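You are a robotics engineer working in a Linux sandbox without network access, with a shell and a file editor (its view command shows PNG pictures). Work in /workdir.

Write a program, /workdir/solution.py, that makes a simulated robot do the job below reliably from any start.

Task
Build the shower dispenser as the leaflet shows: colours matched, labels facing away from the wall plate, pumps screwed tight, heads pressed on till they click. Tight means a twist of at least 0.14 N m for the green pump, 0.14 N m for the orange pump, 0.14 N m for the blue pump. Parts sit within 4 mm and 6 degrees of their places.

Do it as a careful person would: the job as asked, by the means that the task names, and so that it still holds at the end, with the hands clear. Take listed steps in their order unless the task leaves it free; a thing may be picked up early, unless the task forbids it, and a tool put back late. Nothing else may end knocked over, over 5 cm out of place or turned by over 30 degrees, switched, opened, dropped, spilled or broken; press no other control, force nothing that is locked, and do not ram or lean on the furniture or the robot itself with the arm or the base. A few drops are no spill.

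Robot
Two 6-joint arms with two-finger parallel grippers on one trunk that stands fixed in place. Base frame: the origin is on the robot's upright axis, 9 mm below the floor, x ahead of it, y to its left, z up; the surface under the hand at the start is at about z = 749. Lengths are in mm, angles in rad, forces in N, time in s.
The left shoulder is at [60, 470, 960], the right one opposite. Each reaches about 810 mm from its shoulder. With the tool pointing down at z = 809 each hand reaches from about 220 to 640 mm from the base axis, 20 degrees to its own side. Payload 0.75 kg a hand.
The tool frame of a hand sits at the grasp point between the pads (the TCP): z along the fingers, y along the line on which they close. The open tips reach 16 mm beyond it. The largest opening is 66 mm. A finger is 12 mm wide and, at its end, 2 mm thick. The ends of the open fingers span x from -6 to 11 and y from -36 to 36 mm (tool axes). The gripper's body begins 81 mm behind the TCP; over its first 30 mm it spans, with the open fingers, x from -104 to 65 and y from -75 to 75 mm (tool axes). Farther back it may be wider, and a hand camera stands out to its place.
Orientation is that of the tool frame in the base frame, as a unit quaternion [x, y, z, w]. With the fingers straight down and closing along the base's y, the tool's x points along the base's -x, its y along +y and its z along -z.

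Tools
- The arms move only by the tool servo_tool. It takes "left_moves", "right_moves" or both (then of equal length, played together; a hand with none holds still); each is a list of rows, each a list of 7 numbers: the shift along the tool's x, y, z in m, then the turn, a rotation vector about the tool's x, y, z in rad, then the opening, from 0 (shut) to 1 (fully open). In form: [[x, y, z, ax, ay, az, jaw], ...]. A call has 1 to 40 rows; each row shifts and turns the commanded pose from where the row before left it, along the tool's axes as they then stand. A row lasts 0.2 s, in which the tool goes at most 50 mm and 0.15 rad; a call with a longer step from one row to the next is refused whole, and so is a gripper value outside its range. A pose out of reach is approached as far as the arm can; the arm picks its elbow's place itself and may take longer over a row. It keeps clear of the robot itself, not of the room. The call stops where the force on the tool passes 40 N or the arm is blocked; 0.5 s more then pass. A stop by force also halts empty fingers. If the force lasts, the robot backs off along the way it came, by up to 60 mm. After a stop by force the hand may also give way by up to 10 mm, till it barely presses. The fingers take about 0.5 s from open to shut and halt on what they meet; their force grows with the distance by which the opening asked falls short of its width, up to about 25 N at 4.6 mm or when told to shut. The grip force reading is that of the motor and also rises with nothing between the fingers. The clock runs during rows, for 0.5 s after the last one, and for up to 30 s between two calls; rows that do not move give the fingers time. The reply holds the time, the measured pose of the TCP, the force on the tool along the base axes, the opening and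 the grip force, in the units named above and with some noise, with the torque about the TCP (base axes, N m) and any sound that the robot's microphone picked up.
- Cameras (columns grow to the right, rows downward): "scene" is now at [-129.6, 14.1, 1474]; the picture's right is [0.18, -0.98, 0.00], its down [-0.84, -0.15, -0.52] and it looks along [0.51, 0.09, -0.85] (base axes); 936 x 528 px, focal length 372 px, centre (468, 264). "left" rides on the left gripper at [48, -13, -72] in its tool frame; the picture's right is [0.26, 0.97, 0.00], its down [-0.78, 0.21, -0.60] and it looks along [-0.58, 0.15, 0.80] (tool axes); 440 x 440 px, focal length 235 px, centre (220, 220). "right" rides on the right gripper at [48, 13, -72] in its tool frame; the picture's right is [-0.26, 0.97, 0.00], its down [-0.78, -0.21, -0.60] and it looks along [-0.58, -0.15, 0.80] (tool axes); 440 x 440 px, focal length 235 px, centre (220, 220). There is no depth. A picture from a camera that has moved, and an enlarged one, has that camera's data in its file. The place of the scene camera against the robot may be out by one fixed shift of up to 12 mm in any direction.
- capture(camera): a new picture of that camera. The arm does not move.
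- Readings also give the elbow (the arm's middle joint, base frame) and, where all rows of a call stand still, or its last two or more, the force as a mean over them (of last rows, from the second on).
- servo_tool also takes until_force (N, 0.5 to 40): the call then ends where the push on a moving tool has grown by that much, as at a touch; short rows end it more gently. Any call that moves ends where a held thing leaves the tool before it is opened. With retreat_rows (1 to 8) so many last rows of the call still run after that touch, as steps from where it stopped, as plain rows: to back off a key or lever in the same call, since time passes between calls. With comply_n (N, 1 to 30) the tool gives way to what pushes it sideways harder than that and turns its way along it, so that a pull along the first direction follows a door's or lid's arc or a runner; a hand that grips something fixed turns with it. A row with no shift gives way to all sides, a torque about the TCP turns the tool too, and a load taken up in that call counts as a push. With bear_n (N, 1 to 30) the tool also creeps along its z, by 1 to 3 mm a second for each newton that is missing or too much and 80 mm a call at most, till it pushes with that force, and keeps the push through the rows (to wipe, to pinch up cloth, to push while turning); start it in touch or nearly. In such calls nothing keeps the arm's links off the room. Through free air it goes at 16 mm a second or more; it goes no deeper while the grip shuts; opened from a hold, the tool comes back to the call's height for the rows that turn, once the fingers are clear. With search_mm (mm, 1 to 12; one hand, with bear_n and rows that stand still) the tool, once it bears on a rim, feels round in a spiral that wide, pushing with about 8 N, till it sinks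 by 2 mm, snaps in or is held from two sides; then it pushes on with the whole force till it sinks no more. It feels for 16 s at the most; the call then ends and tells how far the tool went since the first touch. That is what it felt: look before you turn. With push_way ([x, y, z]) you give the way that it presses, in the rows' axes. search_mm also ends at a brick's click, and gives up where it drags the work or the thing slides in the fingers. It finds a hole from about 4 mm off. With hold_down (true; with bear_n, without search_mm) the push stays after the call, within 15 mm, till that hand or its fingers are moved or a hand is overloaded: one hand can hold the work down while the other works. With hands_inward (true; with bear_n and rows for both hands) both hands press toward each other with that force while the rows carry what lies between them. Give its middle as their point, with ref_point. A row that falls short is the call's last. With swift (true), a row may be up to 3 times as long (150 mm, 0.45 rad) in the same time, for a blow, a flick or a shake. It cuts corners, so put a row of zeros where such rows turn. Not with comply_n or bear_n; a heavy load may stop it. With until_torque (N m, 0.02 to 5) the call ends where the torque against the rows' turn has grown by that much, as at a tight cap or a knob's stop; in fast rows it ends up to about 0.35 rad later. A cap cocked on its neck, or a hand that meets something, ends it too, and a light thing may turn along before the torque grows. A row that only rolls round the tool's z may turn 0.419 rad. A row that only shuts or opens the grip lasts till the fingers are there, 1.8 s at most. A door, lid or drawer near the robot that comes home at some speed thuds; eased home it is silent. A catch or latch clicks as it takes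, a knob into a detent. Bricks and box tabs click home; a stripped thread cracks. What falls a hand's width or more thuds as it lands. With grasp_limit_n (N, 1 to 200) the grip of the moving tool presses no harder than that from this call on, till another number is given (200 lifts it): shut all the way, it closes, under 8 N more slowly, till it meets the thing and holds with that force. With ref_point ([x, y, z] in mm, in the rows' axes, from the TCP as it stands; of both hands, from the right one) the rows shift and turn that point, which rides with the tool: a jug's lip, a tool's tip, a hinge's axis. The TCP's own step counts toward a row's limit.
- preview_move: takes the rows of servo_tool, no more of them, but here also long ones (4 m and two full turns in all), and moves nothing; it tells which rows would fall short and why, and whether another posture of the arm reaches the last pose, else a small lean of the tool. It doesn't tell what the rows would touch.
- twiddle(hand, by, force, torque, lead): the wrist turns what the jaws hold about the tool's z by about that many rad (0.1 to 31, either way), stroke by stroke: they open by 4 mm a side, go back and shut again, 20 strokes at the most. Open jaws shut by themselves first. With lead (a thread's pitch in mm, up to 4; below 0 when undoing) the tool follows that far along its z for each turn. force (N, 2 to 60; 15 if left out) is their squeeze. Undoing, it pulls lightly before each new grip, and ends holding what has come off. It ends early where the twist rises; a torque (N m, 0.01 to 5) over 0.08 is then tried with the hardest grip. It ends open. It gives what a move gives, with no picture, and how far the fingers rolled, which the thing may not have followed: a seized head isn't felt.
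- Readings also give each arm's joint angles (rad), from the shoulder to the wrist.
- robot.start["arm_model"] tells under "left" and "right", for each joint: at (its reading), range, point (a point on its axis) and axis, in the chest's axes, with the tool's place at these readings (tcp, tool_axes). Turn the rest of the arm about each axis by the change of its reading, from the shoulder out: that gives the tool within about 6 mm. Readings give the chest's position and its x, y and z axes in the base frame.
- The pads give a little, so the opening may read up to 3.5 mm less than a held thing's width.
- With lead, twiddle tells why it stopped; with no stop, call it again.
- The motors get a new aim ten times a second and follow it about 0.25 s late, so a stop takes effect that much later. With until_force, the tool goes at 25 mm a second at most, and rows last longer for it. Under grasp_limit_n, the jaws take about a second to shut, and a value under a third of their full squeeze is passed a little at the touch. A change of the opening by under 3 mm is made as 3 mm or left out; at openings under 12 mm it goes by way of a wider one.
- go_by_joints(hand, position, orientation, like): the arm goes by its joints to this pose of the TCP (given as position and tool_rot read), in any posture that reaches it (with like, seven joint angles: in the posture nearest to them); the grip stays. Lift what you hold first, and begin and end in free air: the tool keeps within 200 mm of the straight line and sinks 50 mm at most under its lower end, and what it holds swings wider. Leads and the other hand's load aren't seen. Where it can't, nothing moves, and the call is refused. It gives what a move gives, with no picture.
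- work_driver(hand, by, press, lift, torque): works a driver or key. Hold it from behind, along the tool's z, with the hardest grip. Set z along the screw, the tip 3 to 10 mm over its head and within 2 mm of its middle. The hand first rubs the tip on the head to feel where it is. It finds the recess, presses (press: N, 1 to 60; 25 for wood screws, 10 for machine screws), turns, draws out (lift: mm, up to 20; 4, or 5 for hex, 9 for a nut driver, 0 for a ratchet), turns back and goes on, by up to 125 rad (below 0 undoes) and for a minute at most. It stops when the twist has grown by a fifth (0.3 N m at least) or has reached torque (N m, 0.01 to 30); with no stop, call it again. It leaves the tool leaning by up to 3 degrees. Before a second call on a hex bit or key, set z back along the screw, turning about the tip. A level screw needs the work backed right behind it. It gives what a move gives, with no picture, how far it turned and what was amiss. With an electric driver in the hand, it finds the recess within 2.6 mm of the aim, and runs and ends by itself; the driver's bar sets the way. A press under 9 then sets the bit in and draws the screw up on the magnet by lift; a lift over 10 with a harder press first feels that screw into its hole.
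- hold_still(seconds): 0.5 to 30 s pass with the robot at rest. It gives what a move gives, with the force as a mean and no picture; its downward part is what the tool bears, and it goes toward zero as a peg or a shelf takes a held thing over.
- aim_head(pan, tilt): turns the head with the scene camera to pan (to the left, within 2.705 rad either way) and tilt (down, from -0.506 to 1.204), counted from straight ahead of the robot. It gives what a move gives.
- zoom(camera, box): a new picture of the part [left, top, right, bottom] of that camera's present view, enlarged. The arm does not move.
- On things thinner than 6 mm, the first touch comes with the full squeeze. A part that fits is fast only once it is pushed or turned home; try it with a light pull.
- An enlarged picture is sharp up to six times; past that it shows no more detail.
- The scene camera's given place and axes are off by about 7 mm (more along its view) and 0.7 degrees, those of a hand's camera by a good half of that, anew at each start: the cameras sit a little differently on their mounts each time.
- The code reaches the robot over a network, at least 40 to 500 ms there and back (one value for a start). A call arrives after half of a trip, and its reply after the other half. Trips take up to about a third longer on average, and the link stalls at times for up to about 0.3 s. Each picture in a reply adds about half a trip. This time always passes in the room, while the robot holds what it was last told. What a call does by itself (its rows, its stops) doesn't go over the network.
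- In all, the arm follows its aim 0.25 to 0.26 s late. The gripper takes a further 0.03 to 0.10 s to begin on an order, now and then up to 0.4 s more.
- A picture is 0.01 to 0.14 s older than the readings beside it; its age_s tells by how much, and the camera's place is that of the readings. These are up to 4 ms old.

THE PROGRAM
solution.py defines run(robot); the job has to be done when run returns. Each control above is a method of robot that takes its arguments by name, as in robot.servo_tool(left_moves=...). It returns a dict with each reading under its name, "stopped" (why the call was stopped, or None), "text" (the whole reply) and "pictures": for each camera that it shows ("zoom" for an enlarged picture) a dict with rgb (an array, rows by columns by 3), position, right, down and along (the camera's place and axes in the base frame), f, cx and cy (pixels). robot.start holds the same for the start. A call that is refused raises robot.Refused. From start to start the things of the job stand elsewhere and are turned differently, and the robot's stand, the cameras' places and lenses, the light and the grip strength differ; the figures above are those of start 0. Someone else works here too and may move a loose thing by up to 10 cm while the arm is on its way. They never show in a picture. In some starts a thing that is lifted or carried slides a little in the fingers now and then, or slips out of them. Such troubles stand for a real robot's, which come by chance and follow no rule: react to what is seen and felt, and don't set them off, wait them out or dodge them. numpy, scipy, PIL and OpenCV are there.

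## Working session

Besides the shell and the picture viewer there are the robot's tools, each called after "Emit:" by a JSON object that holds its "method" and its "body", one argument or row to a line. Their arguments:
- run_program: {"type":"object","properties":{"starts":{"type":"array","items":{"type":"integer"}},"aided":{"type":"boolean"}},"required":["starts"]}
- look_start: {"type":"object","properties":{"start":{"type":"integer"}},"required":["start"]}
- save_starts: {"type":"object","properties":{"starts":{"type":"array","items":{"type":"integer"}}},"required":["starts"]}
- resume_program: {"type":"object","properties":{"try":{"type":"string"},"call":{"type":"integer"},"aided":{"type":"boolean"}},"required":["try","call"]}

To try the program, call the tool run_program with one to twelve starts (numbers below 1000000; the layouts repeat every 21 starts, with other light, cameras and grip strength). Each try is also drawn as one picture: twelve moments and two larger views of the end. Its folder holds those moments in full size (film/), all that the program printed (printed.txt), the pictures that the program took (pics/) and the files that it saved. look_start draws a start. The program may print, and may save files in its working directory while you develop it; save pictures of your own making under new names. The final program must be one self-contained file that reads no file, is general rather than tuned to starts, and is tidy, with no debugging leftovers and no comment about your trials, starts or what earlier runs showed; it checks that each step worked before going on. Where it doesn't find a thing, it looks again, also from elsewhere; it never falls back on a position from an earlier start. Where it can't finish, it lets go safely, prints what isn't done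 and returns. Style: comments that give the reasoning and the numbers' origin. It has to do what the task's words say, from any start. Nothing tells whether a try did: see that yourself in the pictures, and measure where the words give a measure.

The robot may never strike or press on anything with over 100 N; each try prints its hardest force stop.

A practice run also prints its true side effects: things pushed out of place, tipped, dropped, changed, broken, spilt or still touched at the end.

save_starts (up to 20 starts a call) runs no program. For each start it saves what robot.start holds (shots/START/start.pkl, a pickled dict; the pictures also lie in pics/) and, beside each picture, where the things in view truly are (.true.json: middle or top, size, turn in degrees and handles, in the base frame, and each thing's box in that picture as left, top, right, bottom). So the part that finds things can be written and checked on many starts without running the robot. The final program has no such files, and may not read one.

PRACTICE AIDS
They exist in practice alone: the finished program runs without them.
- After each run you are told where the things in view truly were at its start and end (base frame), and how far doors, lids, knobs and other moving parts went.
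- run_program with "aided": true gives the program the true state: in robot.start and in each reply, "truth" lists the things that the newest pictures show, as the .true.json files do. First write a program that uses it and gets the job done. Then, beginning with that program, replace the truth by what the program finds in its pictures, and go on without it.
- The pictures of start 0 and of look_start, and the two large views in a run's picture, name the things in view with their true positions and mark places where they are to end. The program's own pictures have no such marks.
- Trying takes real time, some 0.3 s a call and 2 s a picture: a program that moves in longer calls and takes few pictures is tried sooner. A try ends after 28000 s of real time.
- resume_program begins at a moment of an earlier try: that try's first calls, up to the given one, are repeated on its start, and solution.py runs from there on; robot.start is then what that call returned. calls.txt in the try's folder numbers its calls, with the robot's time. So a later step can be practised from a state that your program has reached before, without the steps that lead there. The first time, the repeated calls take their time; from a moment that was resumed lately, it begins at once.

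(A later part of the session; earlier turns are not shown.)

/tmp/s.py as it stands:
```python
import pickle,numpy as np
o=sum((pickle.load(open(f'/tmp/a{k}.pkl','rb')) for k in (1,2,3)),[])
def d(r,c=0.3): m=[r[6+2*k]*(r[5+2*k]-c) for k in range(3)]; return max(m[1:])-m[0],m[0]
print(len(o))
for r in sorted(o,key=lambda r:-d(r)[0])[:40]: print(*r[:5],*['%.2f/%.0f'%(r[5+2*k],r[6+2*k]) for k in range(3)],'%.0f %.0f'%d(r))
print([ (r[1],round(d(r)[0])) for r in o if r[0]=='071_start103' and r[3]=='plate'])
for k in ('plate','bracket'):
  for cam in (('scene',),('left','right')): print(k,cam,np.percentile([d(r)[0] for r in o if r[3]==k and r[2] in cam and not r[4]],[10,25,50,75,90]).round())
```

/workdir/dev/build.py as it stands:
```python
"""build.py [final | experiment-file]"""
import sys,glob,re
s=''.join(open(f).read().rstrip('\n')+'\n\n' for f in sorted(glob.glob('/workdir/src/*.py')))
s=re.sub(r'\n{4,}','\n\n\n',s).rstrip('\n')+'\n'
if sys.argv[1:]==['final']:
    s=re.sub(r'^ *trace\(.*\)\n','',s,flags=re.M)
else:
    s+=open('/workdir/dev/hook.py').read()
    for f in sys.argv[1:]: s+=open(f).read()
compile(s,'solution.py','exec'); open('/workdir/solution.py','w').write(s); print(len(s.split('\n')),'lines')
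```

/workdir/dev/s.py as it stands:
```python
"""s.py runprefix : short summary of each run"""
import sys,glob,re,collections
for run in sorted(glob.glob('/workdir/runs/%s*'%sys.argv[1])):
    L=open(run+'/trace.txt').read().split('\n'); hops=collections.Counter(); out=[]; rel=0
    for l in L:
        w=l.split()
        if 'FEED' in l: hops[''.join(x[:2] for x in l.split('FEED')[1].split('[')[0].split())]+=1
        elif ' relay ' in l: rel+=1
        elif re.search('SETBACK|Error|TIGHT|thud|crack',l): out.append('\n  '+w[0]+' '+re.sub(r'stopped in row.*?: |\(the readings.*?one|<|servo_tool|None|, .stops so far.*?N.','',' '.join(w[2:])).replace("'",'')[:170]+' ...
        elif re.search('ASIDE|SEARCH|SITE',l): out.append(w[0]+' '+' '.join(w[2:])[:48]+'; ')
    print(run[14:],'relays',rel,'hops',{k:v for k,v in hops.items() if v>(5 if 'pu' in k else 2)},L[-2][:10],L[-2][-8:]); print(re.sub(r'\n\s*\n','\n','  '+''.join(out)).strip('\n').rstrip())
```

```bash
cd /workdir && sed -n 1950,2330p solution.py
```

```text
        while (part in self.lost or not part.known) and len(eyes) < 16:
            for clue in sight.clues(camera, picture, part):
                odds += 10 * np.exp(-np.linalg.norm(points - clue, axis=1) / 25)
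            nearby = apart[(np.exp(-apart / 50) @ (odds * unseen)).argmax()] < 80
            likeliest = points[np.argsort(-odds * unseen * nearby)[:8]]
            unseen[nearby] *= 0.4
            try:
                arm = self.view(likeliest, 210, eyes)
            except Setback:
                eyes.append(likeliest[0])
                continue
            camera, picture = arm.camera, self.look(arm)[0]
            eyes.append(camera.pose[:3, 3])
            unseen[camera.framed(carry(inverse(camera.pose), points)) & sight.unhidden(eyes[-1], points, part)] *= 0.4
            if (sight.find(camera, picture, part, part.rests)
                    or any(sight.find(camera, sight.picture(camera, clue + part.shape.reach * 1.5 * CUBE), part, part.rests)
                           for clue in sight.clues(camera, picture, part)[:2])):
                self.lost.discard(part)
        if part in self.lost or not part.known:
            raise Setback(f"the {part.name} is nowhere to be seen")

    def examine(self, part):
        """Finds a part anew from close by; from afar, a small one may be mixed up with what it touches."""
        arm = self.view(carry(part.pose, part.shape.skin), 150 + part.shape.reach)
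        pictures = self.look(arm)[0], self.sight.picture(arm.camera, part.surroundings(35))
        if any(self.sight.find(arm.camera, picture, part, part.rests) for picture in pictures[::-1]):
            self.lost.discard(part)
        else:
            self.lost.add(part)
            self.search(part)

    def confirm(self, arm, part):
        """Looks for the part where the hand expects it, and failing that all over the picture."""
        picture, verdicts = self.look(arm, [part])
        if verdicts[part] or self.look(arm, [part], part.surroundings(12))[1][part]:
            return True
        if not self.sight.find(arm.camera, picture, part, part.rests):
            self.lost.add(part)
            raise Setback(f"the {part.name} is not where it was")
        return False


# ---------------------------------------------------------------------------------------------
# Taking and putting parts
# ---------------------------------------------------------------------------------------------

READY = 75.0  # the hand looks at a part from this far back before it takes it, and after it has let go
PUSH_GAP = 10.0  # between a part and the bottle that comes down to push it
TIPS = np.array([TIP_SIDE, 0, TIP_REACH])


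def settle(arm, tool, within, point=TIPS):
    """Comes to a pose in stages, and corrects until a point of the tool is that close across the table."""
    back = unit(arm.model.pose[:3, 3] - tool[:3, 3])
    arm.move(arm.line_to(shift(*8 * back) @ tool), SLOW)
    home_in(arm, tool, within, point)


def home_in(arm, tool, within, point):
    for _ in range(4):
        arm.move([arm.nearest(tool, point)], CREEP)
        if np.linalg.norm((carry(arm.model.pose, point) - carry(tool, point)) * (1, 1, 0.25)) < within:
            break


def withdraw(arm):
    arm.move(arm.line_to(backed_off(arm.model.pose, READY)), SLOW)


@contextlib.contextmanager
def venture(arm):
    """If anything goes wrong in the tight spot that the hand now enters, it comes straight back out."""
    start = arm.model.pose
    try:
        yield
    except Setback:
        if arm.jaw == 0 and not arm.held:
            arm.set_jaw(arm.opening + SPARE_OPENING)
        arm.move(arm.line_to(start), SLOW)
        raise


class Handler(Scout):
    """Takes parts and puts them down. destinations holds the place at which each part is to end."""

    def __init__(self, robot):
        super().__init__(robot)
        self.destinations = {}

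    def clearable(self, part):
        """The things that may be put aside to make room for a part."""
        waiting = [part, *(owner for owner, _ in self.room.reserved)]
        return [other for other in self.sight.loose() if other not in waiting]

    def choose_grasp(self, part, goal, aside, inertia):
        """The arm and grasp that best get the part to the goal; inertia is the cost of a rad of joint travel."""
        planner = Planner(self.room, part, goal, grasps_for(part), aside)
        here, poses = Place(part, np.eye(4), goal.travel if part.holder else LIFT), equivalents(part, part.pose)
        costs = np.minimum(planner.costs(here, planner.items),
                           planner.costs(here, self.room.items(part, *self.clearable(part))) + CLEARING_COST)
        ready = backed_off(poses[:, None] @ planner.tools, READY)
        costs += [inertia * np.linalg.norm(arm.model.solve(ready) - arm.q, axis=-1) for arm in self.arms]
        try:
            number, choice, _ = planner.cheapest(costs.min(1))
        except Setback:
            self.examine(part)  # the next try is not to fail on the same mistake in the map
            raise
        # The map takes over that one of the part's equivalent poses to which the grasp belongs.
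        self.kalman.reframe(part, inverse(part.pose) @ poses[costs[number, :, choice].argmin()])
        return self.arms[number], planner.grasps[choice]

    def make_room(self, arm, part, grasp):
        """Puts aside the first thing that lies on the part, or in its way or the hand's. Returns whether there was one."""
        tool = part.pose @ grasp.tool
        centres, radii = approach_balls(tool, grasp.opening)
        drag = haul(arm, part, tool)
        lifted = [(part.shape, shift(z=height) @ part.pose) for height in range(4, 40, 4)]
        dragged = [(part.shape, shift(*share * drag) @ part.pose) for share in (0.25, 0.5, 0.75, 1) if drag.any()]
        for other in self.clearable(part):
            skin = carry(other.pose, other.shape.skin)
            if min(clearance([other.item], centres, radii - 1), clearance(lifted, skin, -0.5),
                   clearance(dragged, skin, 8)) <= 0:
                around = part.surroundings(25)
                needed = np.vstack([around, around + drag, centres - radii[:, None], centres + radii[:, None]])
                self.room.reserved.append((part, (block_shape(needed.min(0), needed.max(0), TABLE), np.eye(4))))
                try:
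                    self.put_aside(other)
                finally:
                    self.room.reserved.pop()
                return True
        return False

    def put_aside(self, part):
        arm = self.pick(part, self.destinations[part], aside=True)
        self.set_down(arm, self.carry_on(arm, self.destinations[part], aside=True))

    def pick(self, part, goal, aside=False):
        """Takes the part and lifts it. Returns the arm."""
        if part in self.lost or not part.known:
            self.search(part)
        seen = False
        for _ in range(9):
            # Once the hand is there, it keeps its grasp unless another is much better.
            arm, grasp = self.choose_grasp(part, goal, aside, 2 if seen else 0.2)
            ready = limited(arm.model.solve(backed_off(part.pose @ grasp.tool, READY)))
            if self.make_room(arm, part, grasp):
                seen = False
            elif seen and abs(ready - arm.q).max() < 0.15:
                grasp.cost += 2  # if this grasp does not get the job done, others get their turn
                with venture(arm):
                    self.grip(arm, part, grasp, goal.travel if part.holder else LIFT)
                return arm
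            else:
                arm.jaw = FULL_OPENING
                try:
                    self.travel(arm, ready)
                except Setback:
                    grasp.cost += 4
                    raise
                seen = self.confirm(arm, part)
        raise Setback(f"the {part.name} does not keep still")

    def grip(self, arm, part, grasp, travel):
        """Closes in on the part, with a last look just before the fingers pass it, grips it and lifts it."""
        arm.jaw, planned = grasp.opening, part.pose @ grasp.tool
        settle(arm, backed_off(planned, 36 if part.kind in ("bottle", "bracket") else 24), 1.5)
        there = self.look(arm, parts=[part])[1][part]
        tool = part.pose @ grasp.tool
        if there is False or np.linalg.norm(tool[:3, 3] - planned[:3, 3]) > 5:
            raise Setback(f"the {part.name} has moved")
        arm.move(arm.line_to(backed_off(tool, 8)), SLOW)
        arm.move(arm.line_to(tool), CREEP, touching=True)
        arm.set_jaw(0)
        if not max(grasp.width - 5, EMPTY) < arm.opening < grasp.width + 3:
            raise Setback(f"the fingers missed the {part.name}")
        self.kalman.loosen(part, [2, 2, 0.5, 0.005, 0.005, 0.1], shift(*tool[:3, 3]))
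        self.kalman.hand_over(part, arm.model)
        arm.held, arm.taken_at = part, tool
        if (drag := haul(arm, part, tool)).any():
            arm.taken_at = shift(*drag) @ tool
            arm.move(arm.line_to(shift(z=2) @ arm.taken_at), CREEP, touching=True)
        # It goes straight up, unless something overhangs it; then it leaves the way that the hand came.
        upright, slanted = arm.line_to(shift(z=travel + 15) @ arm.taken_at), arm.line_to(backed_off(arm.taken_at, 45))
        tight = travel == LIFT and self.room.gaps(arm, upright[1:]).min() < min(self.room.gaps(arm, slanted[1:]).min(), 5)
        arm.move(slanted if tight else upright, SLOW)
        self.check_grip(arm)

    def check_grip(self, arm, touched=(), close_on=None, parts=None):
        """Sees how the part sits in the fingers, and that it still does."""
        part, (picture, verdicts) = arm.held, self.look(arm, touched, close_on, parts)
        if not verdicts[part] and part.long and self.sight.find_swung(arm.camera, picture, part):
            raise Setback(f"the {part.name} has swung round in the fingers")
        if verdicts[part] is False:
            raise Setback(f"the {part.name} has slipped")
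        return verdicts

    @staticmethod
    def above(arm, place, height):
        """The tool's pose with its load this high above a place."""
        return shift(z=height) @ place.pose @ inverse(arm.held.local)

    def carry_on(self, arm, goal, aside=False):
        """Takes the held part to above the goal, or above the next stop on its way there. Returns that place.
        If the part swings round in the fingers meanwhile, the way is planned anew."""
        part, number = arm.held, self.arms.index(arm)
        for _ in range(3):
            grasps = [Grasp(inverse(part.local), arm.opening, 0), *grasps_for(part)]
            planner, first_costs = Planner(self.room, part, goal, grasps, aside), np.full((2, len(grasps)), np.inf)
            first_costs[number, 0] = 0
            chosen = planner.cheapest(first_costs)[2]
            wanted = equivalents(part, chosen.pose)[planner.costs(chosen, planner.items)[number, :, 0].argmin()]
            place = Place(chosen, inverse(chosen.pose) @ wanted, chosen.travel)
            self.travel(arm, arm.model.solve(self.above(arm, place, place.travel + 25)))
            if part.long:
                with contextlib.suppress(Setback):  # whatever comes next checks again
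                    self.check_grip(arm, parts=[part])
            if lean(grasps[0].tool @ part.local) < 0.25:
                break
        return place

    def bring(self, part, goal):
        """Gets the part to above the goal. Returns the arm that holds it, and the goal as turned for that grasp."""
        for _ in range(5):
            arm = self.pick(part, goal)
            place = self.carry_on(arm, goal)
            if place.base is goal:
                return arm, place
            self.set_down(arm, place)
        raise Setback(f"the {part.name} gets no nearer to its place")

    def lower(self, arm, place, height):
        self.check_grip(arm)
        with venture(arm):
            settle(arm, self.above(arm, place, 10), 2, arm.held.local[:3, 3])
            arm.move(arm.line_to(self.above(arm, place, height)), CREEP, touching=True)

    def set_down(self, arm, place):
        """Stands the held part on the table."""
        part = arm.held
        self.lower(arm, place, -1)
        self.release(arm)
        self.sight.lay(part, inverse(self.table.pose) @ place.pose, FLAT)
        withdraw(arm)
        self.confirm(arm, part)

    def choose_push(self, part, bottle):
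        """The stroke of a bottle's flat side that leaves the part easiest to take, however it turns on
        the way: the place at which the bottle starts and the way that it goes, or None if no stroke helps."""
        taking, pushing = (Planner(self.room, thing, None, grasps_for(thing)) for thing in (part, bottle))
        items, table = self.room.items(part, bottle), self.table.pose
        middle, skin = carry(part.pose, part.anchor), carry(part.pose, part.shape.skin)

        def hardship(way, angle):
            end = shift(*middle + way) @ turn("z", angle) @ shift(*-middle) @ part.pose
            return min(taking.least_cost(Place(self.table, inverse(table) @ end), items), 20)

        best = hardship(0, 0), None
        for angle, length in grid(full_circle(24), np.arange(40, 270, 25)):
            along = turn("z", angle)
            ways = np.linspace(0, length, 6)[:, None] * along[:3, 0]
            behind = ((skin - middle) @ along[:3, 0]).min() - PUSH_GAP - bottle.shape.corners[-1, 0]
            start = shift(*(middle - table[:3, 3])[:2]) @ along @ shift(x=behind)
            if (min(clearance(items, carry(table @ start, bottle.shape.skin) + ways[:, None], 6).min(),
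                    clearance(items, middle + ways[2:], 20)) < 0 or self.sight.inside_rim(middle + ways[-1]) < 50):
                continue
            cost = length / 150 + np.mean([hardship(ways[-1], a) for a in full_circle(7)])
            for side in full_circle(4) if cost < best[0] else ():
                place = None
                for way in ways[::-1]:
                    place = Place(self.table, shift(*way) @ start @ turn("z", side), then=place)
                best = min(best, (cost + pushing.least_cost(place, items) / 4, (place, ways[-1])), key=by_cost)
        return best[1]

    def push_free(self, part):
        """Shoves a part into the open with a bottle, which reaches lower than the fingers. Returns whether it did."""
        bottles = [thing for thing in self.sight.loose() if thing.kind == "bottle"]
        bottle = min(bottles, key=lambda thing: np.linalg.norm((thing.pose - part.pose)[:3, 3]), default=None)
        if not (push := bottle and self.choose_push(part, bottle)):
            return False
        start, stroke = push
        arm, place = self.bring(bottle, start)
        self.lower(arm, place, 3)
        self.lost.add(part)
        end = shift(*stroke) @ self.above(arm, place, 3)
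        with venture(arm):
            arm.move(arm.line_to(end), CREEP, touching=True)
        self.kalman.reset(part, None, shift(*stroke - PUSH_GAP * unit(stroke)) @ part.pose, MOVED)
        arm.move(arm.line_to(shift(z=35) @ shift(*-15 * unit(stroke)) @ end), SLOW)
        self.set_down(arm, self.carry_on(arm, self.destinations[bottle], aside=True))
        self.examine(part)
        return True

    def release(self, arm):
        part, arm.held = arm.held, None
        self.kalman.hand_over(part, None)
        self.kalman.loosen(part, [1.5, 1.5, 3, 0.04, 0.04, 0.03])
        arm.set_jaw(arm.opening + SPARE_OPENING)

    def free_hand(self, arm):
        """Sets down what the hand still holds after a setback: on a free spot, or else where it came from."""
        part = arm.held
        arm.set_jaw(0)
        if arm.opening > EMPTY:
            with contextlib.suppress(Setback):
                self.set_down(arm, self.carry_on(arm, self.destinations[part], aside=True))
                if part.kind == "head":  # one that did not go on may be upside down, which shows only in its spout
                    self.examine(part)
        if arm.held and arm.opening > EMPTY:
            lowest = carry(arm.taken_at @ part.local, part.shape.skin)[:, 2].min()
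            tool = shift(z=max(self.table.pose[2, 3] - lowest, 0) + 2) @ arm.taken_at
            self.travel(arm, arm.model.solve(shift(z=45) @ tool))
            arm.play(arm.line_to(tool), touching=True, until_force=15)
        if arm.held:
            self.release(arm)
            self.lost.add(part)
            withdraw(arm)


# ---------------------------------------------------------------------------------------------
# The job
# ---------------------------------------------------------------------------------------------

# How each kind of part goes on, in heights above a bottle's bottom, as measured on built-up parts.
#   seat:   where it comes to rest by its own weight
#   rim:    the edge that it has to get past
#   levels: those of its own sections that can catch on that edge, in the order in which they meet it
#   slack:  how far off the middle it may be there
#   lever:  how far from its middle it can hang on that edge
#   drop:   how far above its seat it is let go, so that the fingertips touch nothing
Fitting = collections.namedtuple("Fitting", "seat rim levels slack lever drop")
PUMP_HOME, PITCH = 129.2, 3.0  # a pump screws down from its seat to here, in three turns
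FITTINGS = {"bottle": Fitting(0, LIP - FLOOR, [LIP - WALL_TOP, 0], 1.2, 12, 0),  # it passes the wall plate first
            "plate": Fitting(102.5, MOUTH, [PLATE_UNDERSIDE], 0.7, 75, 0.5),
            "collar": Fitting(119.5, MOUTH, [0], 0.7, 12, 4.5),
            "pump": Fitting(138, MOUTH, [TUBE_END, -21], 1, 12, 4),
            "head": Fitting(PUMP_HOME + STEM_TOP - 4, PUMP_HOME + STEM_TOP, [0], 0.7, 0, 0)}
POCKET_PLAY = np.array([0.4, 0.4, 0.05, 0.005, 0.005, 0.015])
SEATED = np.array([0.7, 0.7, 0.4, 0.008, 0.008, FREE])  # the play of a part that is seen to sit
ASKEW = np.radians(20)  # a held part that leans this far has been levered round, and no stirring gets it in
CAP_GRIP = 20.5  # height of the TCP above a cap's lower rim, at which the tips stay clear of the collar
# The twist to screw to (N m): the task's 0.14, the wrist's friction of 0.03, and twice the reading's noise.
TIGHT = 0.25
STEADYING = 7.0  # the push (N) that keeps the dispenser from turning along; by its weight it barely holds 0.14 N m
SPOUT_SLACK = np.radians(2.5)  # under half of the task's 6 degrees
FINISHED_SHAPE = block_shape((-118, -34, 0), (118, 32, 165), TABLE)


class Necks:
    """The frame, level with the bottles' bottoms, that best fits their three mouths as they lean in the pockets."""

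    def __init__(self, bottles):
        self.bottles = bottles

    @property
    def pose(self):
        mouths = np.array([carry(bottle.pose, (0, 0, MOUTH)) for bottle in self.bottles])
        along = turn("z", np.arctan2(*(mouths[2] - mouths[0])[1::-1]))
        misses = mouths @ along[:3, :3] - [(x, 0, MOUTH) for x in STATION.values()]
        return along @ shift(*(misses.min(0) + misses.max(0)) / 2)


class Builder(Handler):
    """The steps of the leaflet. Each can be begun anew after a setback."""

    def __init__(self, robot):
        super().__init__(robot)
        self.offered, self.seated = set(), set()  # the parts that have been above their places, and that sit in them
        self.turns = collections.Counter()  # how far each pump has been screwed
        self.flaws = []  # what is amiss and cannot be mended
        self.site = self.destinations[self.bracket] = Place(self.table, np.eye(4))
        for (kind, material), part in self.parts.items():
            if fitting := FITTINGS.get(kind):
                seat = shift(STATION.get(material, 0), POCKET_Y, FLOOR + fitting.seat)
                self.destinations[part] = Place(self.site, seat, fitting.rim - fitting.seat - fitting.levels[0] + 5)

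    def steps(self):
        def each(task, action):
            return [(task.format(name), functools.partial(action, colour)) for colour, name in COLOURS.items()]

        return [("find the parts", self.take_stock), ("get at the parts", self.free_parts),
                ("stand the bracket within reach", self.place_bracket),
```

```bash
cd /workdir && python3 dev/build.py && du -sh runs/* | sort -h | tail -5; df -h /workdir | tail -1
```

```text
2941 lines
24M	runs/100_start224
24M	runs/100_start229
27M	runs/086_start181
28M	runs/097_start212
33M	runs/087_start181
/dev/vda        252G  3.9G   78G   5% /
```

Emit:
{"method": "run_program", "body": {
  "starts": [241,242,243,244,245,246,247,248,249,250]
}}

```text
start 241: the program ran to its end; ended at 1627 s after 977 calls; force stops 0; side effects: none; picture: runs/102_start241/film.png
truly, at the start (base frame, mm): dispenser bracket middle [570.0, 42.0, 780.0], turned 95.0 degrees; shampoo bottle middle [449.0, 202.0, 818.0], turned -11.0 degrees; green collar middle [366.0, 356.0, 750.0], turned 167.0 degrees; conditioner bottle middle [398.0, 105.0, 818.0], turned 67.0 degrees; orange collar middle [623.0, 303.0, 750.0], turned -3.0 degrees; body wash bottle middle [477.0, -25.0, 818.0], turned 161.0 degrees; blue collar middle [494.0, 289.0, 750.0], turned 145.0 degrees; neck plate middle [377.0, -203.0, 753.0], turned -172.0 degrees; green pump middle [436.0, -360.0, 757.0], turned 162.0 degrees; green pump head middle [345.0, -316.0, 754.0], turned 145.0 degrees; orange pump middle [355.0, -491.0, 757.0], turned -81.0 degrees; orange pump head middle [471.0, -544.0, 754.0], turned -94.0 degrees; blue pump middle [639.0, -213.0, 757.0], turned 127.0 degrees; blue pump head middle [611.0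, -353.0, 754.0], turned -174.0 degrees
truly, at the end (base frame, mm): dispenser bracket middle [319.0, 120.0, 780.0], turned 90.0 degrees; shampoo bottle middle [321.0, 46.0, 822.0], turned 89.0 degrees; green collar middle [322.0, 46.0, 873.0], turned -87.0 degrees; conditioner bottle middle [321.0, 120.0, 822.0], turned 89.0 degrees; orange collar middle [321.0, 120.0, 873.0], turned 26.0 degrees; body wash bottle middle [321.0, 196.0, 822.0], turned 89.0 degrees; blue collar middle [321.0, 195.0, 873.0], turned -126.0 degrees; neck plate middle [321.0, 120.0, 860.0], turned 90.0 degrees; green pump middle [321.0, 46.0, 842.0], turned -49.0 degrees; green pump head middle [333.0, 46.0, 918.0], turned 91.0 degrees; orange pump middle [321.0, 120.0, 842.0], turned -101.0 degrees; orange pump head middle [333.0, 120.0, 918.0], turned 91.0 degrees; blue pump middle [321.0, 196.0, 842.0], turned -22.0 degrees; blue pump head middle [332.0, 196.0, 918.0], turned 91.0 degrees
Trying to stand the bracket within reach: the blue bottle is not where it was
Trying to stand the bracket within reach: the blue bottle is not where it was
Trying to stand the bracket within reach: the blue bottle is not where it was
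Trying to stand the bracket within reach: the blue bottle is not where it was
Trying to stand the bracket within reach: the blue bottle is not where it was
Trying to put the blue bottle in: the label of the blue bottle faces the wall plate
The dispenser is built.

start 242: the program ran to its end; ended at 1661 s after 902 calls; force stops 0; side effects: none; picture: runs/102_start242/film.png
truly, at the start (base frame, mm): dispenser bracket middle [509.0, 55.0, 778.0], turned 166.0 degrees; shampoo bottle middle [623.0, 208.0, 815.0], turned 62.0 degrees; green collar middle [497.0, 457.0, 747.0], turned -26.0 degrees; conditioner bottle middle [668.0, 327.0, 815.0], turned -9.0 degrees; orange collar middle [498.0, 332.0, 747.0], turned -116.0 degrees; body wash bottle middle [445.0, 241.0, 815.0], turned -67.0 degrees; blue collar middle [390.0, 334.0, 747.0], turned -44.0 degrees; neck plate middle [323.0, 82.0, 751.0], turned -96.0 degrees; green pump middle [601.0, -432.0, 754.0], turned -141.0 degrees; green pump head middle [466.0, -427.0, 752.0], turned 164.0 degrees; orange pump middle [439.0, -170.0, 754.0], turned 139.0 degrees; orange pump head middle [492.0, -177.0, 752.0], turned -86.0 degrees; blue pump middle [406.0, -177.0, 754.0], turned 118.0 degrees; blue pump head middle [614.0, -82.0, 752.0], turned 18.0 degrees
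truly, at the end (base frame, mm): dispenser bracket middle [330.0, 122.0, 778.0], turned 89.0 degrees; shampoo bottle middle [331.0, 47.0, 819.0], turned 89.0 degrees; green collar middle [330.0, 47.0, 870.0], turned 165.0 degrees; conditioner bottle middle [332.0, 122.0, 819.0], turned 88.0 degrees; orange collar middle [332.0, 122.0, 870.0], turned 49.0 degrees; body wash bottle middle [334.0, 198.0, 819.0], turned 87.0 degrees; blue collar middle [334.0, 197.0, 870.0], turned -108.0 degrees; neck plate middle [332.0, 123.0, 858.0], turned 88.0 degrees; green pump middle [331.0, 47.0, 840.0], turned -69.0 degrees; green pump head middle [342.0, 47.0, 915.0], turned 90.0 degrees; orange pump middle [332.0, 122.0, 840.0], turned 91.0 degrees; orange pump head middle [343.0, 122.0, 915.0], turned 89.0 degrees; blue pump middle [334.0, 198.0, 840.0], turned 86.0 degrees; blue pump head middle [346.0, 197.0, 915.0], turned 88.0 degrees
Trying to press the orange head on: the orange head has moved
The dispenser is built.

start 243: the program ran to its end; ended at 1611 s after 866 calls; force stops 1, the hardest at 40 N; side effects: none; picture: runs/102_start243/film.png
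truly, at the start (base frame, mm): dispenser bracket middle [394.0, -108.0, 781.0], turned 67.0 degrees; shampoo bottle middle [391.0, 265.0, 819.0], turned -160.0 degrees; green collar middle [272.0, -9.0, 751.0], turned -71.0 degrees; conditioner bottle middle [517.0, 200.0, 819.0], turned 155.0 degrees; orange collar middle [601.0, 355.0, 751.0], turned -54.0 degrees; body wash bottle middle [431.0, 358.0, 819.0], turned 133.0 degrees; neck plate middle [555.0, -110.0, 754.0], turned 82.0 degrees; green pump middle [516.0, -198.0, 765.0], turned 169.0 degrees; green pump head middle [574.0, -412.0, 755.0], turned 117.0 degrees; orange pump middle [316.0, -469.0, 758.0], turned 144.0 degrees; orange pump head middle [284.0, -128.0, 755.0], turned -87.0 degrees; blue pump middle [271.0, -178.0, 758.0], turned -179.0 degrees; blue pump head middle [264.0, -217.0, 755.0], turned 139.0 degrees
truly, at the end (base frame, mm): dispenser bracket middle [378.0, -179.0, 781.0], turned 74.0 degrees; shampoo bottle middle [359.0, -252.0, 823.0], turned 73.0 degrees; green collar middle [359.0, -252.0, 874.0], turned -31.0 degrees; conditioner bottle middle [380.0, -179.0, 823.0], turned 73.0 degrees; orange collar middle [380.0, -180.0, 874.0], turned -44.0 degrees; body wash bottle middle [401.0, -107.0, 823.0], turned 75.0 degrees; blue collar middle [402.0, -108.0, 874.0], turned -69.0 degrees; neck plate middle [380.0, -179.0, 861.0], turned 74.0 degrees; green pump middle [359.0, -252.0, 844.0], turned -174.0 degrees; green pump head middle [370.0, -255.0, 919.0], turned 76.0 degrees; orange pump middle [380.0, -179.0, 844.0], turned 136.0 degrees; orange pump head middle [391.0, -182.0, 919.0], turned 74.0 degrees; blue pump middle [401.0, -107.0, 843.0], turned 43.0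 degrees; blue pump head middle [413.0, -110.0, 919.0], turned 74.0 degrees
Trying to put the blue bottle in: the left arm was stopped: stopped in row 5 (left hand): the held thing left the tool; the commanded pose is now the measured one
Trying to put the neck plate on: the green pump has moved
Trying to put the neck plate on: the right arm was stopped: stopped in row 13 (right hand): the force on the tool passed its limit at 40 N (the readings are from after the stop); the commanded pose is now the measured one
The dispenser is built.

start 244: the program ran to its end; ended at 1371 s after 840 calls; force stops 0; side effects: none; picture: runs/102_start244/film.png
truly, at the start (base frame, mm): dispenser bracket middle [552.0, -339.0, 774.0], turned -96.0 degrees; shampoo bottle middle [597.0, -40.0, 811.0], turned 37.0 degrees; green collar middle [481.0, -92.0, 743.0], turned -70.0 degrees; conditioner bottle middle [371.0, 232.0, 811.0], turned 115.0 degrees; orange collar middle [614.0, 55.0, 743.0], turned -22.0 degrees; body wash bottle middle [699.0, 185.0, 811.0], turned -17.0 degrees; blue collar middle [522.0, 362.0, 743.0], turned 71.0 degrees; neck plate middle [388.0, -39.0, 747.0], turned -95.0 degrees; green pump middle [303.0, -410.0, 750.0], turned -66.0 degrees; green pump head middle [265.0, -400.0, 748.0], turned -152.0 degrees; orange pump middle [383.0, -256.0, 751.0], turned -68.0 degrees; orange pump head middle [651.0, -455.0, 748.0], turned -126.0 degrees; blue pump middle [280.0, -309.0, 750.0], turned 19.0 degrees; blue pump head middle [278.0, -246.0, 748.0], turned 157.0 degrees
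truly, at the end (base frame, mm): dispenser bracket middle [370.0, -144.0, 774.0], turned -74.0 degrees; shampoo bottle middle [348.0, -72.0, 815.0], turned -76.0 degrees; green collar middle [348.0, -72.0, 866.0], turned -119.0 degrees; conditioner bottle middle [368.0, -144.0, 815.0], turned -76.0 degrees; orange collar middle [369.0, -144.0, 866.0], turned -38.0 degrees; body wash bottle middle [389.0, -217.0, 815.0], turned -75.0 degrees; blue collar middle [389.0, -216.0, 866.0], turned 25.0 degrees; neck plate middle [369.0, -143.0, 854.0], turned -74.0 degrees; green pump middle [348.0, -72.0, 836.0], turned 60.0 degrees; green pump head middle [336.0, -75.0, 911.0], turned -76.0 degrees; orange pump middle [368.0, -144.0, 836.0], turned -86.0 degrees; orange pump head middle [357.0, -147.0, 911.0], turned -74.0 degrees; blue pump middle [389.0, -217.0, 836.0], turned 158.0 degrees; blue pump head middle [378.0, -220.0, 911.0], turned -74.0 degrees
The dispenser is built.

start 245: the program ran to its end; ended at 1557 s after 861 calls; force stops 0; side effects: none; picture: runs/102_start245/film.png
truly, at the start (base frame, mm): dispenser bracket middle [532.0, -34.0, 781.0], turned -80.0 degrees; shampoo bottle middle [696.0, 200.0, 819.0], turned -23.0 degrees; green collar middle [518.0, 195.0, 751.0], turned -74.0 degrees; conditioner bottle middle [583.0, 360.0, 819.0], turned -12.0 degrees; orange collar middle [405.0, 126.0, 751.0], turned -21.0 degrees; body wash bottle middle [616.0, 21.0, 819.0], turned -135.0 degrees; blue collar middle [290.0, 259.0, 751.0], turned -61.0 degrees; neck plate middle [379.0, -42.0, 754.0], turned -78.0 degrees; green pump middle [656.0, -83.0, 759.0], turned -83.0 degrees; green pump head middle [572.0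, -220.0, 755.0], turned -153.0 degrees; orange pump middle [366.0, -97.0, 779.0], turned -144.0 degrees; orange pump head middle [463.0, -292.0, 755.0], turned 14.0 degrees; blue pump middle [463.0, -90.0, 770.0], turned 15.0 degrees; blue pump head middle [419.0, -195.0, 755.0], turned 49.0 degrees
truly, at the end (base frame, mm): dispenser bracket middle [373.0, 320.0, 781.0], turned 104.0 degrees; shampoo bottle middle [392.0, 248.0, 823.0], turned 103.0 degrees; green collar middle [393.0, 249.0, 874.0], turned 62.0 degrees; conditioner bottle middle [375.0, 321.0, 823.0], turned 102.0 degrees; orange collar middle [375.0, 322.0, 874.0], turned -44.0 degrees; body wash bottle middle [357.0, 394.0, 823.0], turned 103.0 degrees; blue collar middle [357.0, 394.0, 874.0], turned 60.0 degrees; neck plate middle [375.0, 322.0, 861.0], turned 104.0 degrees; green pump middle [392.0, 248.0, 843.0], turned 110.0 degrees; green pump head middle [404.0, 251.0, 919.0], turned 105.0 degrees; orange pump middle [375.0, 321.0, 843.0], turned -103.0 degrees; orange pump head middle [386.0, 324.0, 919.0], turned 105.0 degrees; blue pump middle [357.0, 394.0, 843.0], turned -12.0 degrees; blue pump head middle [368.0, 397.0, 919.0], turned 105.0 degrees
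Trying to put the blue collar on: the blue collar has moved
The dispenser is built.

start 246: the program ran to its end; ended at 1412 s after 841 calls; force stops 0; side effects: none; picture: runs/102_start246/film.png
truly, at the start (base frame, mm): dispenser bracket middle [434.0, 12.0, 765.0], turned 85.0 degrees; shampoo bottle middle [328.0, 141.0, 803.0], turned -12.0 degrees; green collar middle [537.0, 124.0, 735.0], turned 76.0 degrees; conditioner bottle middle [468.0, 239.0, 803.0], turned -49.0 degrees; orange collar middle [548.0, -6.0, 735.0], turned 45.0 degrees; body wash bottle middle [364.0, 323.0, 803.0], turned 135.0 degrees; blue collar middle [552.0, 232.0, 735.0], turned -140.0 degrees; neck plate middle [294.0, -30.0, 738.0], turned 66.0 degrees; green pump middle [333.0, -545.0, 742.0], turned 171.0 degrees; green pump head middle [412.0, -282.0, 739.0], turned 14.0 degrees; orange pump middle [409.0, -506.0, 742.0], turned -128.0 degrees; orange pump head middle [598.0, -509.0, 739.0], turned 100.0 degrees; blue pump middle [411.0, -318.0, 742.0], turned -148.0 degrees; blue pump head middle [647.0, -390.0, 739.0], turned 13.0 degrees
truly, at the end (base frame, mm): dispenser bracket middle [317.0, 114.0, 765.0], turned -91.0 degrees; shampoo bottle middle [317.0, 189.0, 807.0], turned -90.0 degrees; green collar middle [317.0, 188.0, 858.0], turned -21.0 degrees; conditioner bottle middle [315.0, 114.0, 807.0], turned -92.0 degrees; orange collar middle [315.0, 113.0, 858.0], turned -43.0 degrees; body wash bottle middle [315.0, 39.0, 807.0], turned -91.0 degrees; blue collar middle [315.0, 39.0, 858.0], turned 80.0 degrees; neck plate middle [316.0, 113.0, 845.0], turned 89.0 degrees; green pump middle [317.0, 189.0, 827.0],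 turned -138.0 degrees; green pump head middle [305.0, 189.0, 903.0], turned -91.0 degrees; orange pump middle [315.0, 114.0, 827.0], turned -104.0 degrees; orange pump head middle [304.0, 114.0, 903.0], turned -89.0 degrees; blue pump middle [315.0, 39.0, 827.0], turned -58.0 degrees; blue pump head middle [303.0, 39.0, 903.0], turned -91.0 degrees
The dispenser is built.

start 247: the program ran to its end; ended at 1624 s after 927 calls; force stops 0; side effects: none; picture: runs/102_start247/film.png
truly, at the start (base frame, mm): dispenser bracket middle [576.0, -27.0, 773.0], turned -91.0 degrees; shampoo bottle middle [625.0, 304.0, 811.0], turned 147.0 degrees; green collar middle [312.0, 368.0, 743.0], turned -86.0 degrees; conditioner bottle middle [432.0, 460.0, 811.0], turned 134.0 degrees; orange collar middle [555.0, 367.0, 743.0], turned 93.0 degrees; body wash bottle middle [315.0, 505.0, 811.0], turned 156.0 degrees; blue collar middle [312.0, 286.0, 743.0], turned -70.0 degrees; neck plate middle [457.0, 182.0, 746.0], turned -28.0 degrees; green pump middle [675.0, -310.0, 750.0], turned 44.0 degrees; green pump head middle [599.0, -397.0, 747.0], turned -104.0 degrees; orange pump middle [360.0, -90.0, 750.0], turned 129.0 degrees; orange pump head middle [491.0, -91.0, 747.0], turned 0.0 degrees; blue pump middle [681.0, -378.0, 750.0], turned -53.0 degrees; blue pump head middle [412.0, -72.0, 747.0], turned 179.0 degrees
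truly, at the end (base frame, mm): dispenser bracket middle [477.0, -311.0, 773.0], turned 89.0 degrees; shampoo bottle middle [479.0, -387.0, 815.0], turned 89.0 degrees; green collar middle [480.0, -386.0, 866.0], turned -123.0 degrees; conditioner bottle middle [480.0, -311.0, 815.0], turned 89.0 degrees; orange collar middle [479.0, -311.0, 866.0], turned -19.0 degrees; body wash bottle middle [480.0, -236.0, 815.0], turned 89.0 degrees; blue collar middle [480.0, -236.0, 866.0], turned -27.0 degrees; neck plate middle [480.0, -311.0, 853.0], turned 90.0 degrees; green pump middle [479.0, -387.0, 835.0], turned -87.0 degrees; green pump head middle [491.0, -387.0, 911.0], turned 91.0 degrees; orange pump middle [480.0, -311.0, 835.0], turned 61.0 degrees; orange pump head middle [491.0, -311.0, 911.0], turned 90.0 degrees; blue pump middle [480.0, -236.0, 835.0], turned 5.0 degrees; blue pump head middle [492.0, -236.0, 911.0], turned 90.0 degrees
The dispenser is built.

start 248: the program ran to its end; ended at 1442 s after 808 calls; force stops 0; side effects: none; picture: runs/102_start248/film.png
truly, at the start (base frame, mm): dispenser bracket middle [486.0, -95.0, 770.0], turned -103.0 degrees; shampoo bottle middle [513.0, 324.0, 808.0], turned 175.0 degrees; green collar middle [382.0, 284.0, 740.0], turned 150.0 degrees; conditioner bottle middle [620.0, 340.0, 808.0], turned 162.0 degrees; orange collar middle [391.0, 197.0, 740.0], turned -19.0 degrees; body wash bottle middle [688.0, 168.0, 808.0], turned 159.0 degrees; blue collar middle [507.0, 213.0, 740.0], turned 87.0 degrees; neck plate middle [400.0, -10.0, 743.0], turned 92.0 degrees; green pump middle [261.0, -298.0, 747.0], turned 174.0 degrees; green pump head middle [532.0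, -208.0, 744.0], turned 86.0 degrees; orange pump middle [581.0, -24.0, 748.0], turned 59.0 degrees; orange pump head middle [272.0, -470.0, 744.0], turned 44.0 degrees; blue pump middle [267.0, -156.0, 747.0], turned 172.0 degrees; blue pump head middle [583.0, -238.0, 744.0], turned -3.0 degrees; dispenser leaflet middle [785.0, -165.0, 868.0], turned -103.0 degrees
truly, at the end (base frame, mm): dispenser bracket middle [379.0, -154.0, 770.0], turned -92.0 degrees; shampoo bottle middle [379.0, -79.0, 812.0], turned -92.0 degrees; green collar middle [378.0, -78.0, 863.0], turned -48.0 degrees; conditioner bottle middle [377.0, -153.0, 812.0], turned -92.0 degrees; orange collar middle [376.0, -153.0, 863.0], turned 31.0 degrees; body wash bottle middle [374.0, -228.0, 812.0], turned -92.0 degrees; blue collar middle [374.0, -228.0, 863.0], turned 158.0 degrees; neck plate middle [376.0, -152.0, 850.0], turned -92.0 degrees; green pump middle [379.0, -79.0, 833.0], turned 167.0 degrees; green pump head middle [367.0, -78.0, 908.0], turned -94.0 degrees; orange pump middle [377.0, -153.0, 833.0], turned -91.0 degrees; orange pump head middle [365.0, -153.0, 908.0], turned -92.0 degrees; blue pump middle [374.0, -228.0, 832.0], turned -97.0 degrees; blue pump head middle [363.0, -228.0, 908.0], turned -92.0 degrees
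The dispenser is built.

start 249: the program ran to its end; ended at 1523 s after 858 calls; force stops 0; side effects: none; picture: runs/102_start249/film.png
truly, at the start (base frame, mm): dispenser bracket middle [423.0, -58.0, 767.0], turned -107.0 degrees; shampoo bottle middle [329.0, 83.0, 804.0], turned -73.0 degrees; green collar middle [595.0, -18.0, 736.0], turned -96.0 degrees; conditioner bottle middle [628.0, 296.0, 804.0], turned 107.0 degrees; orange collar middle [591.0, 62.0, 736.0], turned 20.0 degrees; body wash bottle middle [433.0, 145.0, 804.0], turned 163.0 degrees; blue collar middle [526.0, 143.0, 736.0], turned -122.0 degrees; neck plate middle [307.0, -107.0, 740.0], turned -96.0 degrees; green pump middle [458.0, -574.0, 743.0], turned 141.0 degrees; green pump head middle [354.0, -275.0, 741.0], turned 78.0 degrees; orange pump middle [475.0, -119.0, 744.0], turned -131.0 degrees; orange pump head middle [287.0, -273.0, 741.0], turned 95.0 degrees; blue pump middle [499.0, -200.0, 744.0], turned 17.0 degrees; blue pump head middle [481.0, -387.0, 741.0], turned -112.0 degrees
truly, at the end (base frame, mm): dispenser bracket middle [448.0, 271.0, 767.0], turned -16.0 degrees; shampoo bottle middle [375.0, 289.0, 808.0], turned -17.0 degrees; green collar middle [376.0, 289.0, 859.0], turned 157.0 degrees; conditioner bottle middle [448.0, 269.0, 808.0], turned -16.0 degrees; orange collar middle [448.0, 269.0, 859.0], turned -48.0 degrees; body wash bottle middle [521.0, 249.0, 808.0], turned -16.0 degrees; blue collar middle [521.0, 249.0, 859.0], turned 163.0 degrees; neck plate middle [449.0, 269.0, 847.0], turned -15.0 degrees; green pump middle [375.0, 289.0, 829.0], turned 76.0 degrees; green pump head middle [372.0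, 278.0, 905.0], turned -16.0 degrees; orange pump middle [448.0, 269.0, 829.0], turned 95.0 degrees; orange pump head middle [445.0, 258.0, 904.0], turned -14.0 degrees; blue pump middle [521.0, 249.0, 829.0], turned 115.0 degrees; blue pump head middle [518.0, 238.0, 905.0], turned -14.0 degrees
The dispenser is built.

start 250: the program ran to its end; ended at 1511 s after 882 calls; force stops 0; side effects: none; picture: runs/102_start250/film.png
truly, at the start (base frame, mm): dispenser bracket middle [410.0, -197.0, 774.0], turned 69.0 degrees; shampoo bottle middle [625.0, -158.0, 812.0], turned -80.0 degrees; green collar middle [595.0, 24.0, 744.0], turned 127.0 degrees; conditioner bottle middle [503.0, 84.0, 812.0], turned 13.0 degrees; orange collar middle [494.0, 3.0, 744.0], turned 140.0 degrees; body wash bottle middle [587.0, -280.0, 812.0], turned 162.0 degrees; blue collar middle [439.0, 349.0, 744.0], turned -161.0 degrees; neck plate middle [314.0, 15.0, 747.0], turned 75.0 degrees; green pump middle [256.0, -190.0, 751.0], turned 74.0 degrees; green pump head middle [585.0, -388.0, 748.0], turned -41.0 degrees; orange pump middle [258.0, -297.0, 751.0], turned -121.0 degrees; orange pump head middle [238.0, -468.0, 748.0], turned 17.0 degrees; blue pump middle [357.0, -406.0, 751.0], turned -127.0 degrees; blue pump head middle [485.0, -442.0, 748.0], turned -44.0 degrees; dispenser leaflet middle [800.0, -202.0, 872.0], turned -96.0 degrees
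truly, at the end (base frame, mm): dispenser bracket middle [418.0, -126.0, 774.0], turned 135.0 degrees; shampoo bottle middle [472.0, -178.0, 816.0], turned 133.0 degrees; green collar middle [472.0, -178.0, 867.0], turned 170.0 degrees; conditioner bottle middle [419.0, -125.0, 816.0], turned 134.0 degrees; orange collar middle [419.0, -124.0, 867.0], turned 174.0 degrees; body wash bottle middle [367.0, -72.0, 816.0], turned 134.0 degrees; blue collar middle [367.0, -71.0, 867.0], turned -57.0 degrees; neck plate middle [419.0, -125.0, 854.0], turned -46.0 degrees; green pump middle [472.0, -178.0, 836.0], turned -38.0 degrees; green pump head middle [480.0, -170.0, 912.0], turned 135.0 degrees; orange pump middle [419.0, -125.0, 836.0], turned 118.0 degrees; orange pump head middle [427.0, -117.0, 912.0], turned 135.0 degrees; blue pump middle [367.0, -72.0, 836.0], turned -140.0 degrees; blue pump head middle [375.0, -64.0, 912.0], turned 134.0 degrees
Trying to put the neck plate on: the plate has turned too far in the fingers
Trying to put the green pump in: the fingers missed the green pump
Trying to put the green pump in: the fingers missed the green pump
The dispenser is built.
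```

```bash
cd /workdir && python3 dev/s.py 102 | cut -c1-220 | head -40; grep -n "SETBACK\|setback" runs/102_start241/trace.txt | head -3 | cut -c1-200; ls runs/102_start241 | head -20
```

```text
102_start241 relays 7 hops {'blbo': 4} 977  1627  , '337']
  94 SITE 11.532804750680118 [320. 120.] 90.0; 94 ASIDE orange bottle; 114 ASIDE blue bottle; 
  117 SETBACK the blue bottle is not where it was [place_bracket, put_aside, pick, confirm]
  124 SITE 7.61062967306885 [320. 120.] 90.0; 124 ASIDE blue bottle; 130 SEARCH blue bottle [383.8 3.8 754.5]; 
  136 SETBACK the blue bottle is not where it was [place_bracket, put_aside, pick, confirm]
  143 SITE 7.609723218170288 [320. 120.] 90.0; 143 ASIDE blue bottle; 
  146 SETBACK the blue bottle is not where it was [place_bracket, put_aside, pick, confirm]
  153 SITE 7.610502670212654 [320. 120.] 90.0; 153 ASIDE blue bottle; 159 SEARCH blue bottle [383.8 3.8 754.7]; 
  165 SETBACK the blue bottle is not where it was [place_bracket, put_aside, pick, confirm]
  172 SITE 7.6091761510510345 [320. 120.] 90.0; 172 ASIDE blue bottle; 
  175 SETBACK the blue bottle is not where it was [place_bracket, put_aside, pick, confirm]
  182 SITE 7.609793377518838 [320. 120.] 90.0; 182 ASIDE blue bottle; 188 SEARCH blue bottle [383.8 3.8 754.8]; 
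  338 SETBACK the label of the blue bottle faces the wall plate [fit_bottle]
102_start242 relays 7 hops {} 902  1661  , '216']
  119 SITE 6.333169777867616 [340. 120.] 90.0; 119 ASIDE plate; 
  777 SETBACK the orange head has moved [fit_head, fit, bring, pick, grip]
102_start243 relays 6 hops {} 866  1610  , '252']
  40 SITE 10.307761270640766 [ 380. -180.] 75.0; 
  184 SETBACK the left arm was stopped: the held thing left the tool; the commanded pose is now the measured one [fit_bottle, fit, bring, carry_on, travel, hurry, move]
  256 ASIDE green pump; 
  263 SETBACK the green pump has moved [fit_plate, fit, bring, pick, make_room, put_aside, pick, grip]
  270 ASIDE green pump; 
  272 SETBACK the right arm was stopped: the force on the tool passed its limit at 40 N  [fit_plate, fit, bring, pick, make_room, put_aside, pick, travel, hurry, move]
  280 ASIDE green pump;
102_start244 relays 6 hops {} 840  1371  , '365']
  40 SITE 10.230272963111373 [ 380. -140.] -75.000000; 40 ASIDE plate; 60 ASIDE orange pump;
102_start245 relays 7 hops {} 861  1557  , '287']
  78 SITE 13.176594239188457 [380. 320.] 105.0; 78 ASIDE blue pump; 248 ASIDE orange pump; 
  356 SETBACK the blue collar has moved [fit_collar, fit, bring, pick, grip]
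102_start246 relays 5 hops {'pl': 3} 841  1412  , '315']
  97 SITE 5.079071622109336 [320. 120.] -90.000000000; 97 ASIDE plate;
102_start247 relays 8 hops {'blco': 3} 927  1624  , '258']
  39 SITE 14.115641213247793 [ 480. -320.] 90.0; 39 ASIDE orange head;
102_start248 relays 4 hops {'blbo': 3} 808  1442  , '286']
  39 SITE 9.66901688424277 [ 380. -160.] -90.00000000; 39 ASIDE plate;
102_start249 relays 6 hops {} 858  1522  , '264']
  39 SITE 8.402097978485209 [440. 280.] -15.000000000;
102_start250 relays 4 hops {'orco': 3} 882  1511  , '325']
  40 SITE 6.333049275038003 [ 420. -120.] 135.0; 40 ASIDE plate; 
  265 SETBACK the plate has turned too far in the fingers [fit_plate, fit, feed, dip]
122:117   231 SETBACK the blue bottle is not where it was ['place_bracket', 'put_aside', 'pick', 'confirm']
123:117   231 STAGE setback cpu 37 mem ['352', '266']
137:136   264 SETBACK the blue bottle is not where it was ['place_bracket', 'put_aside', 'pick', 'confirm']
bal
calls.txt
film
film.png
log.pkl
pics
printed.txt
solution.py
state_039.pkl
state_094.pkl
state_117.pkl
state_136.pkl
state_146.pkl
state_165.pkl
state_175.pkl
state_232.pkl
state_271.pkl
state_304.pkl
state_338.pkl
state_382.pkl
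```

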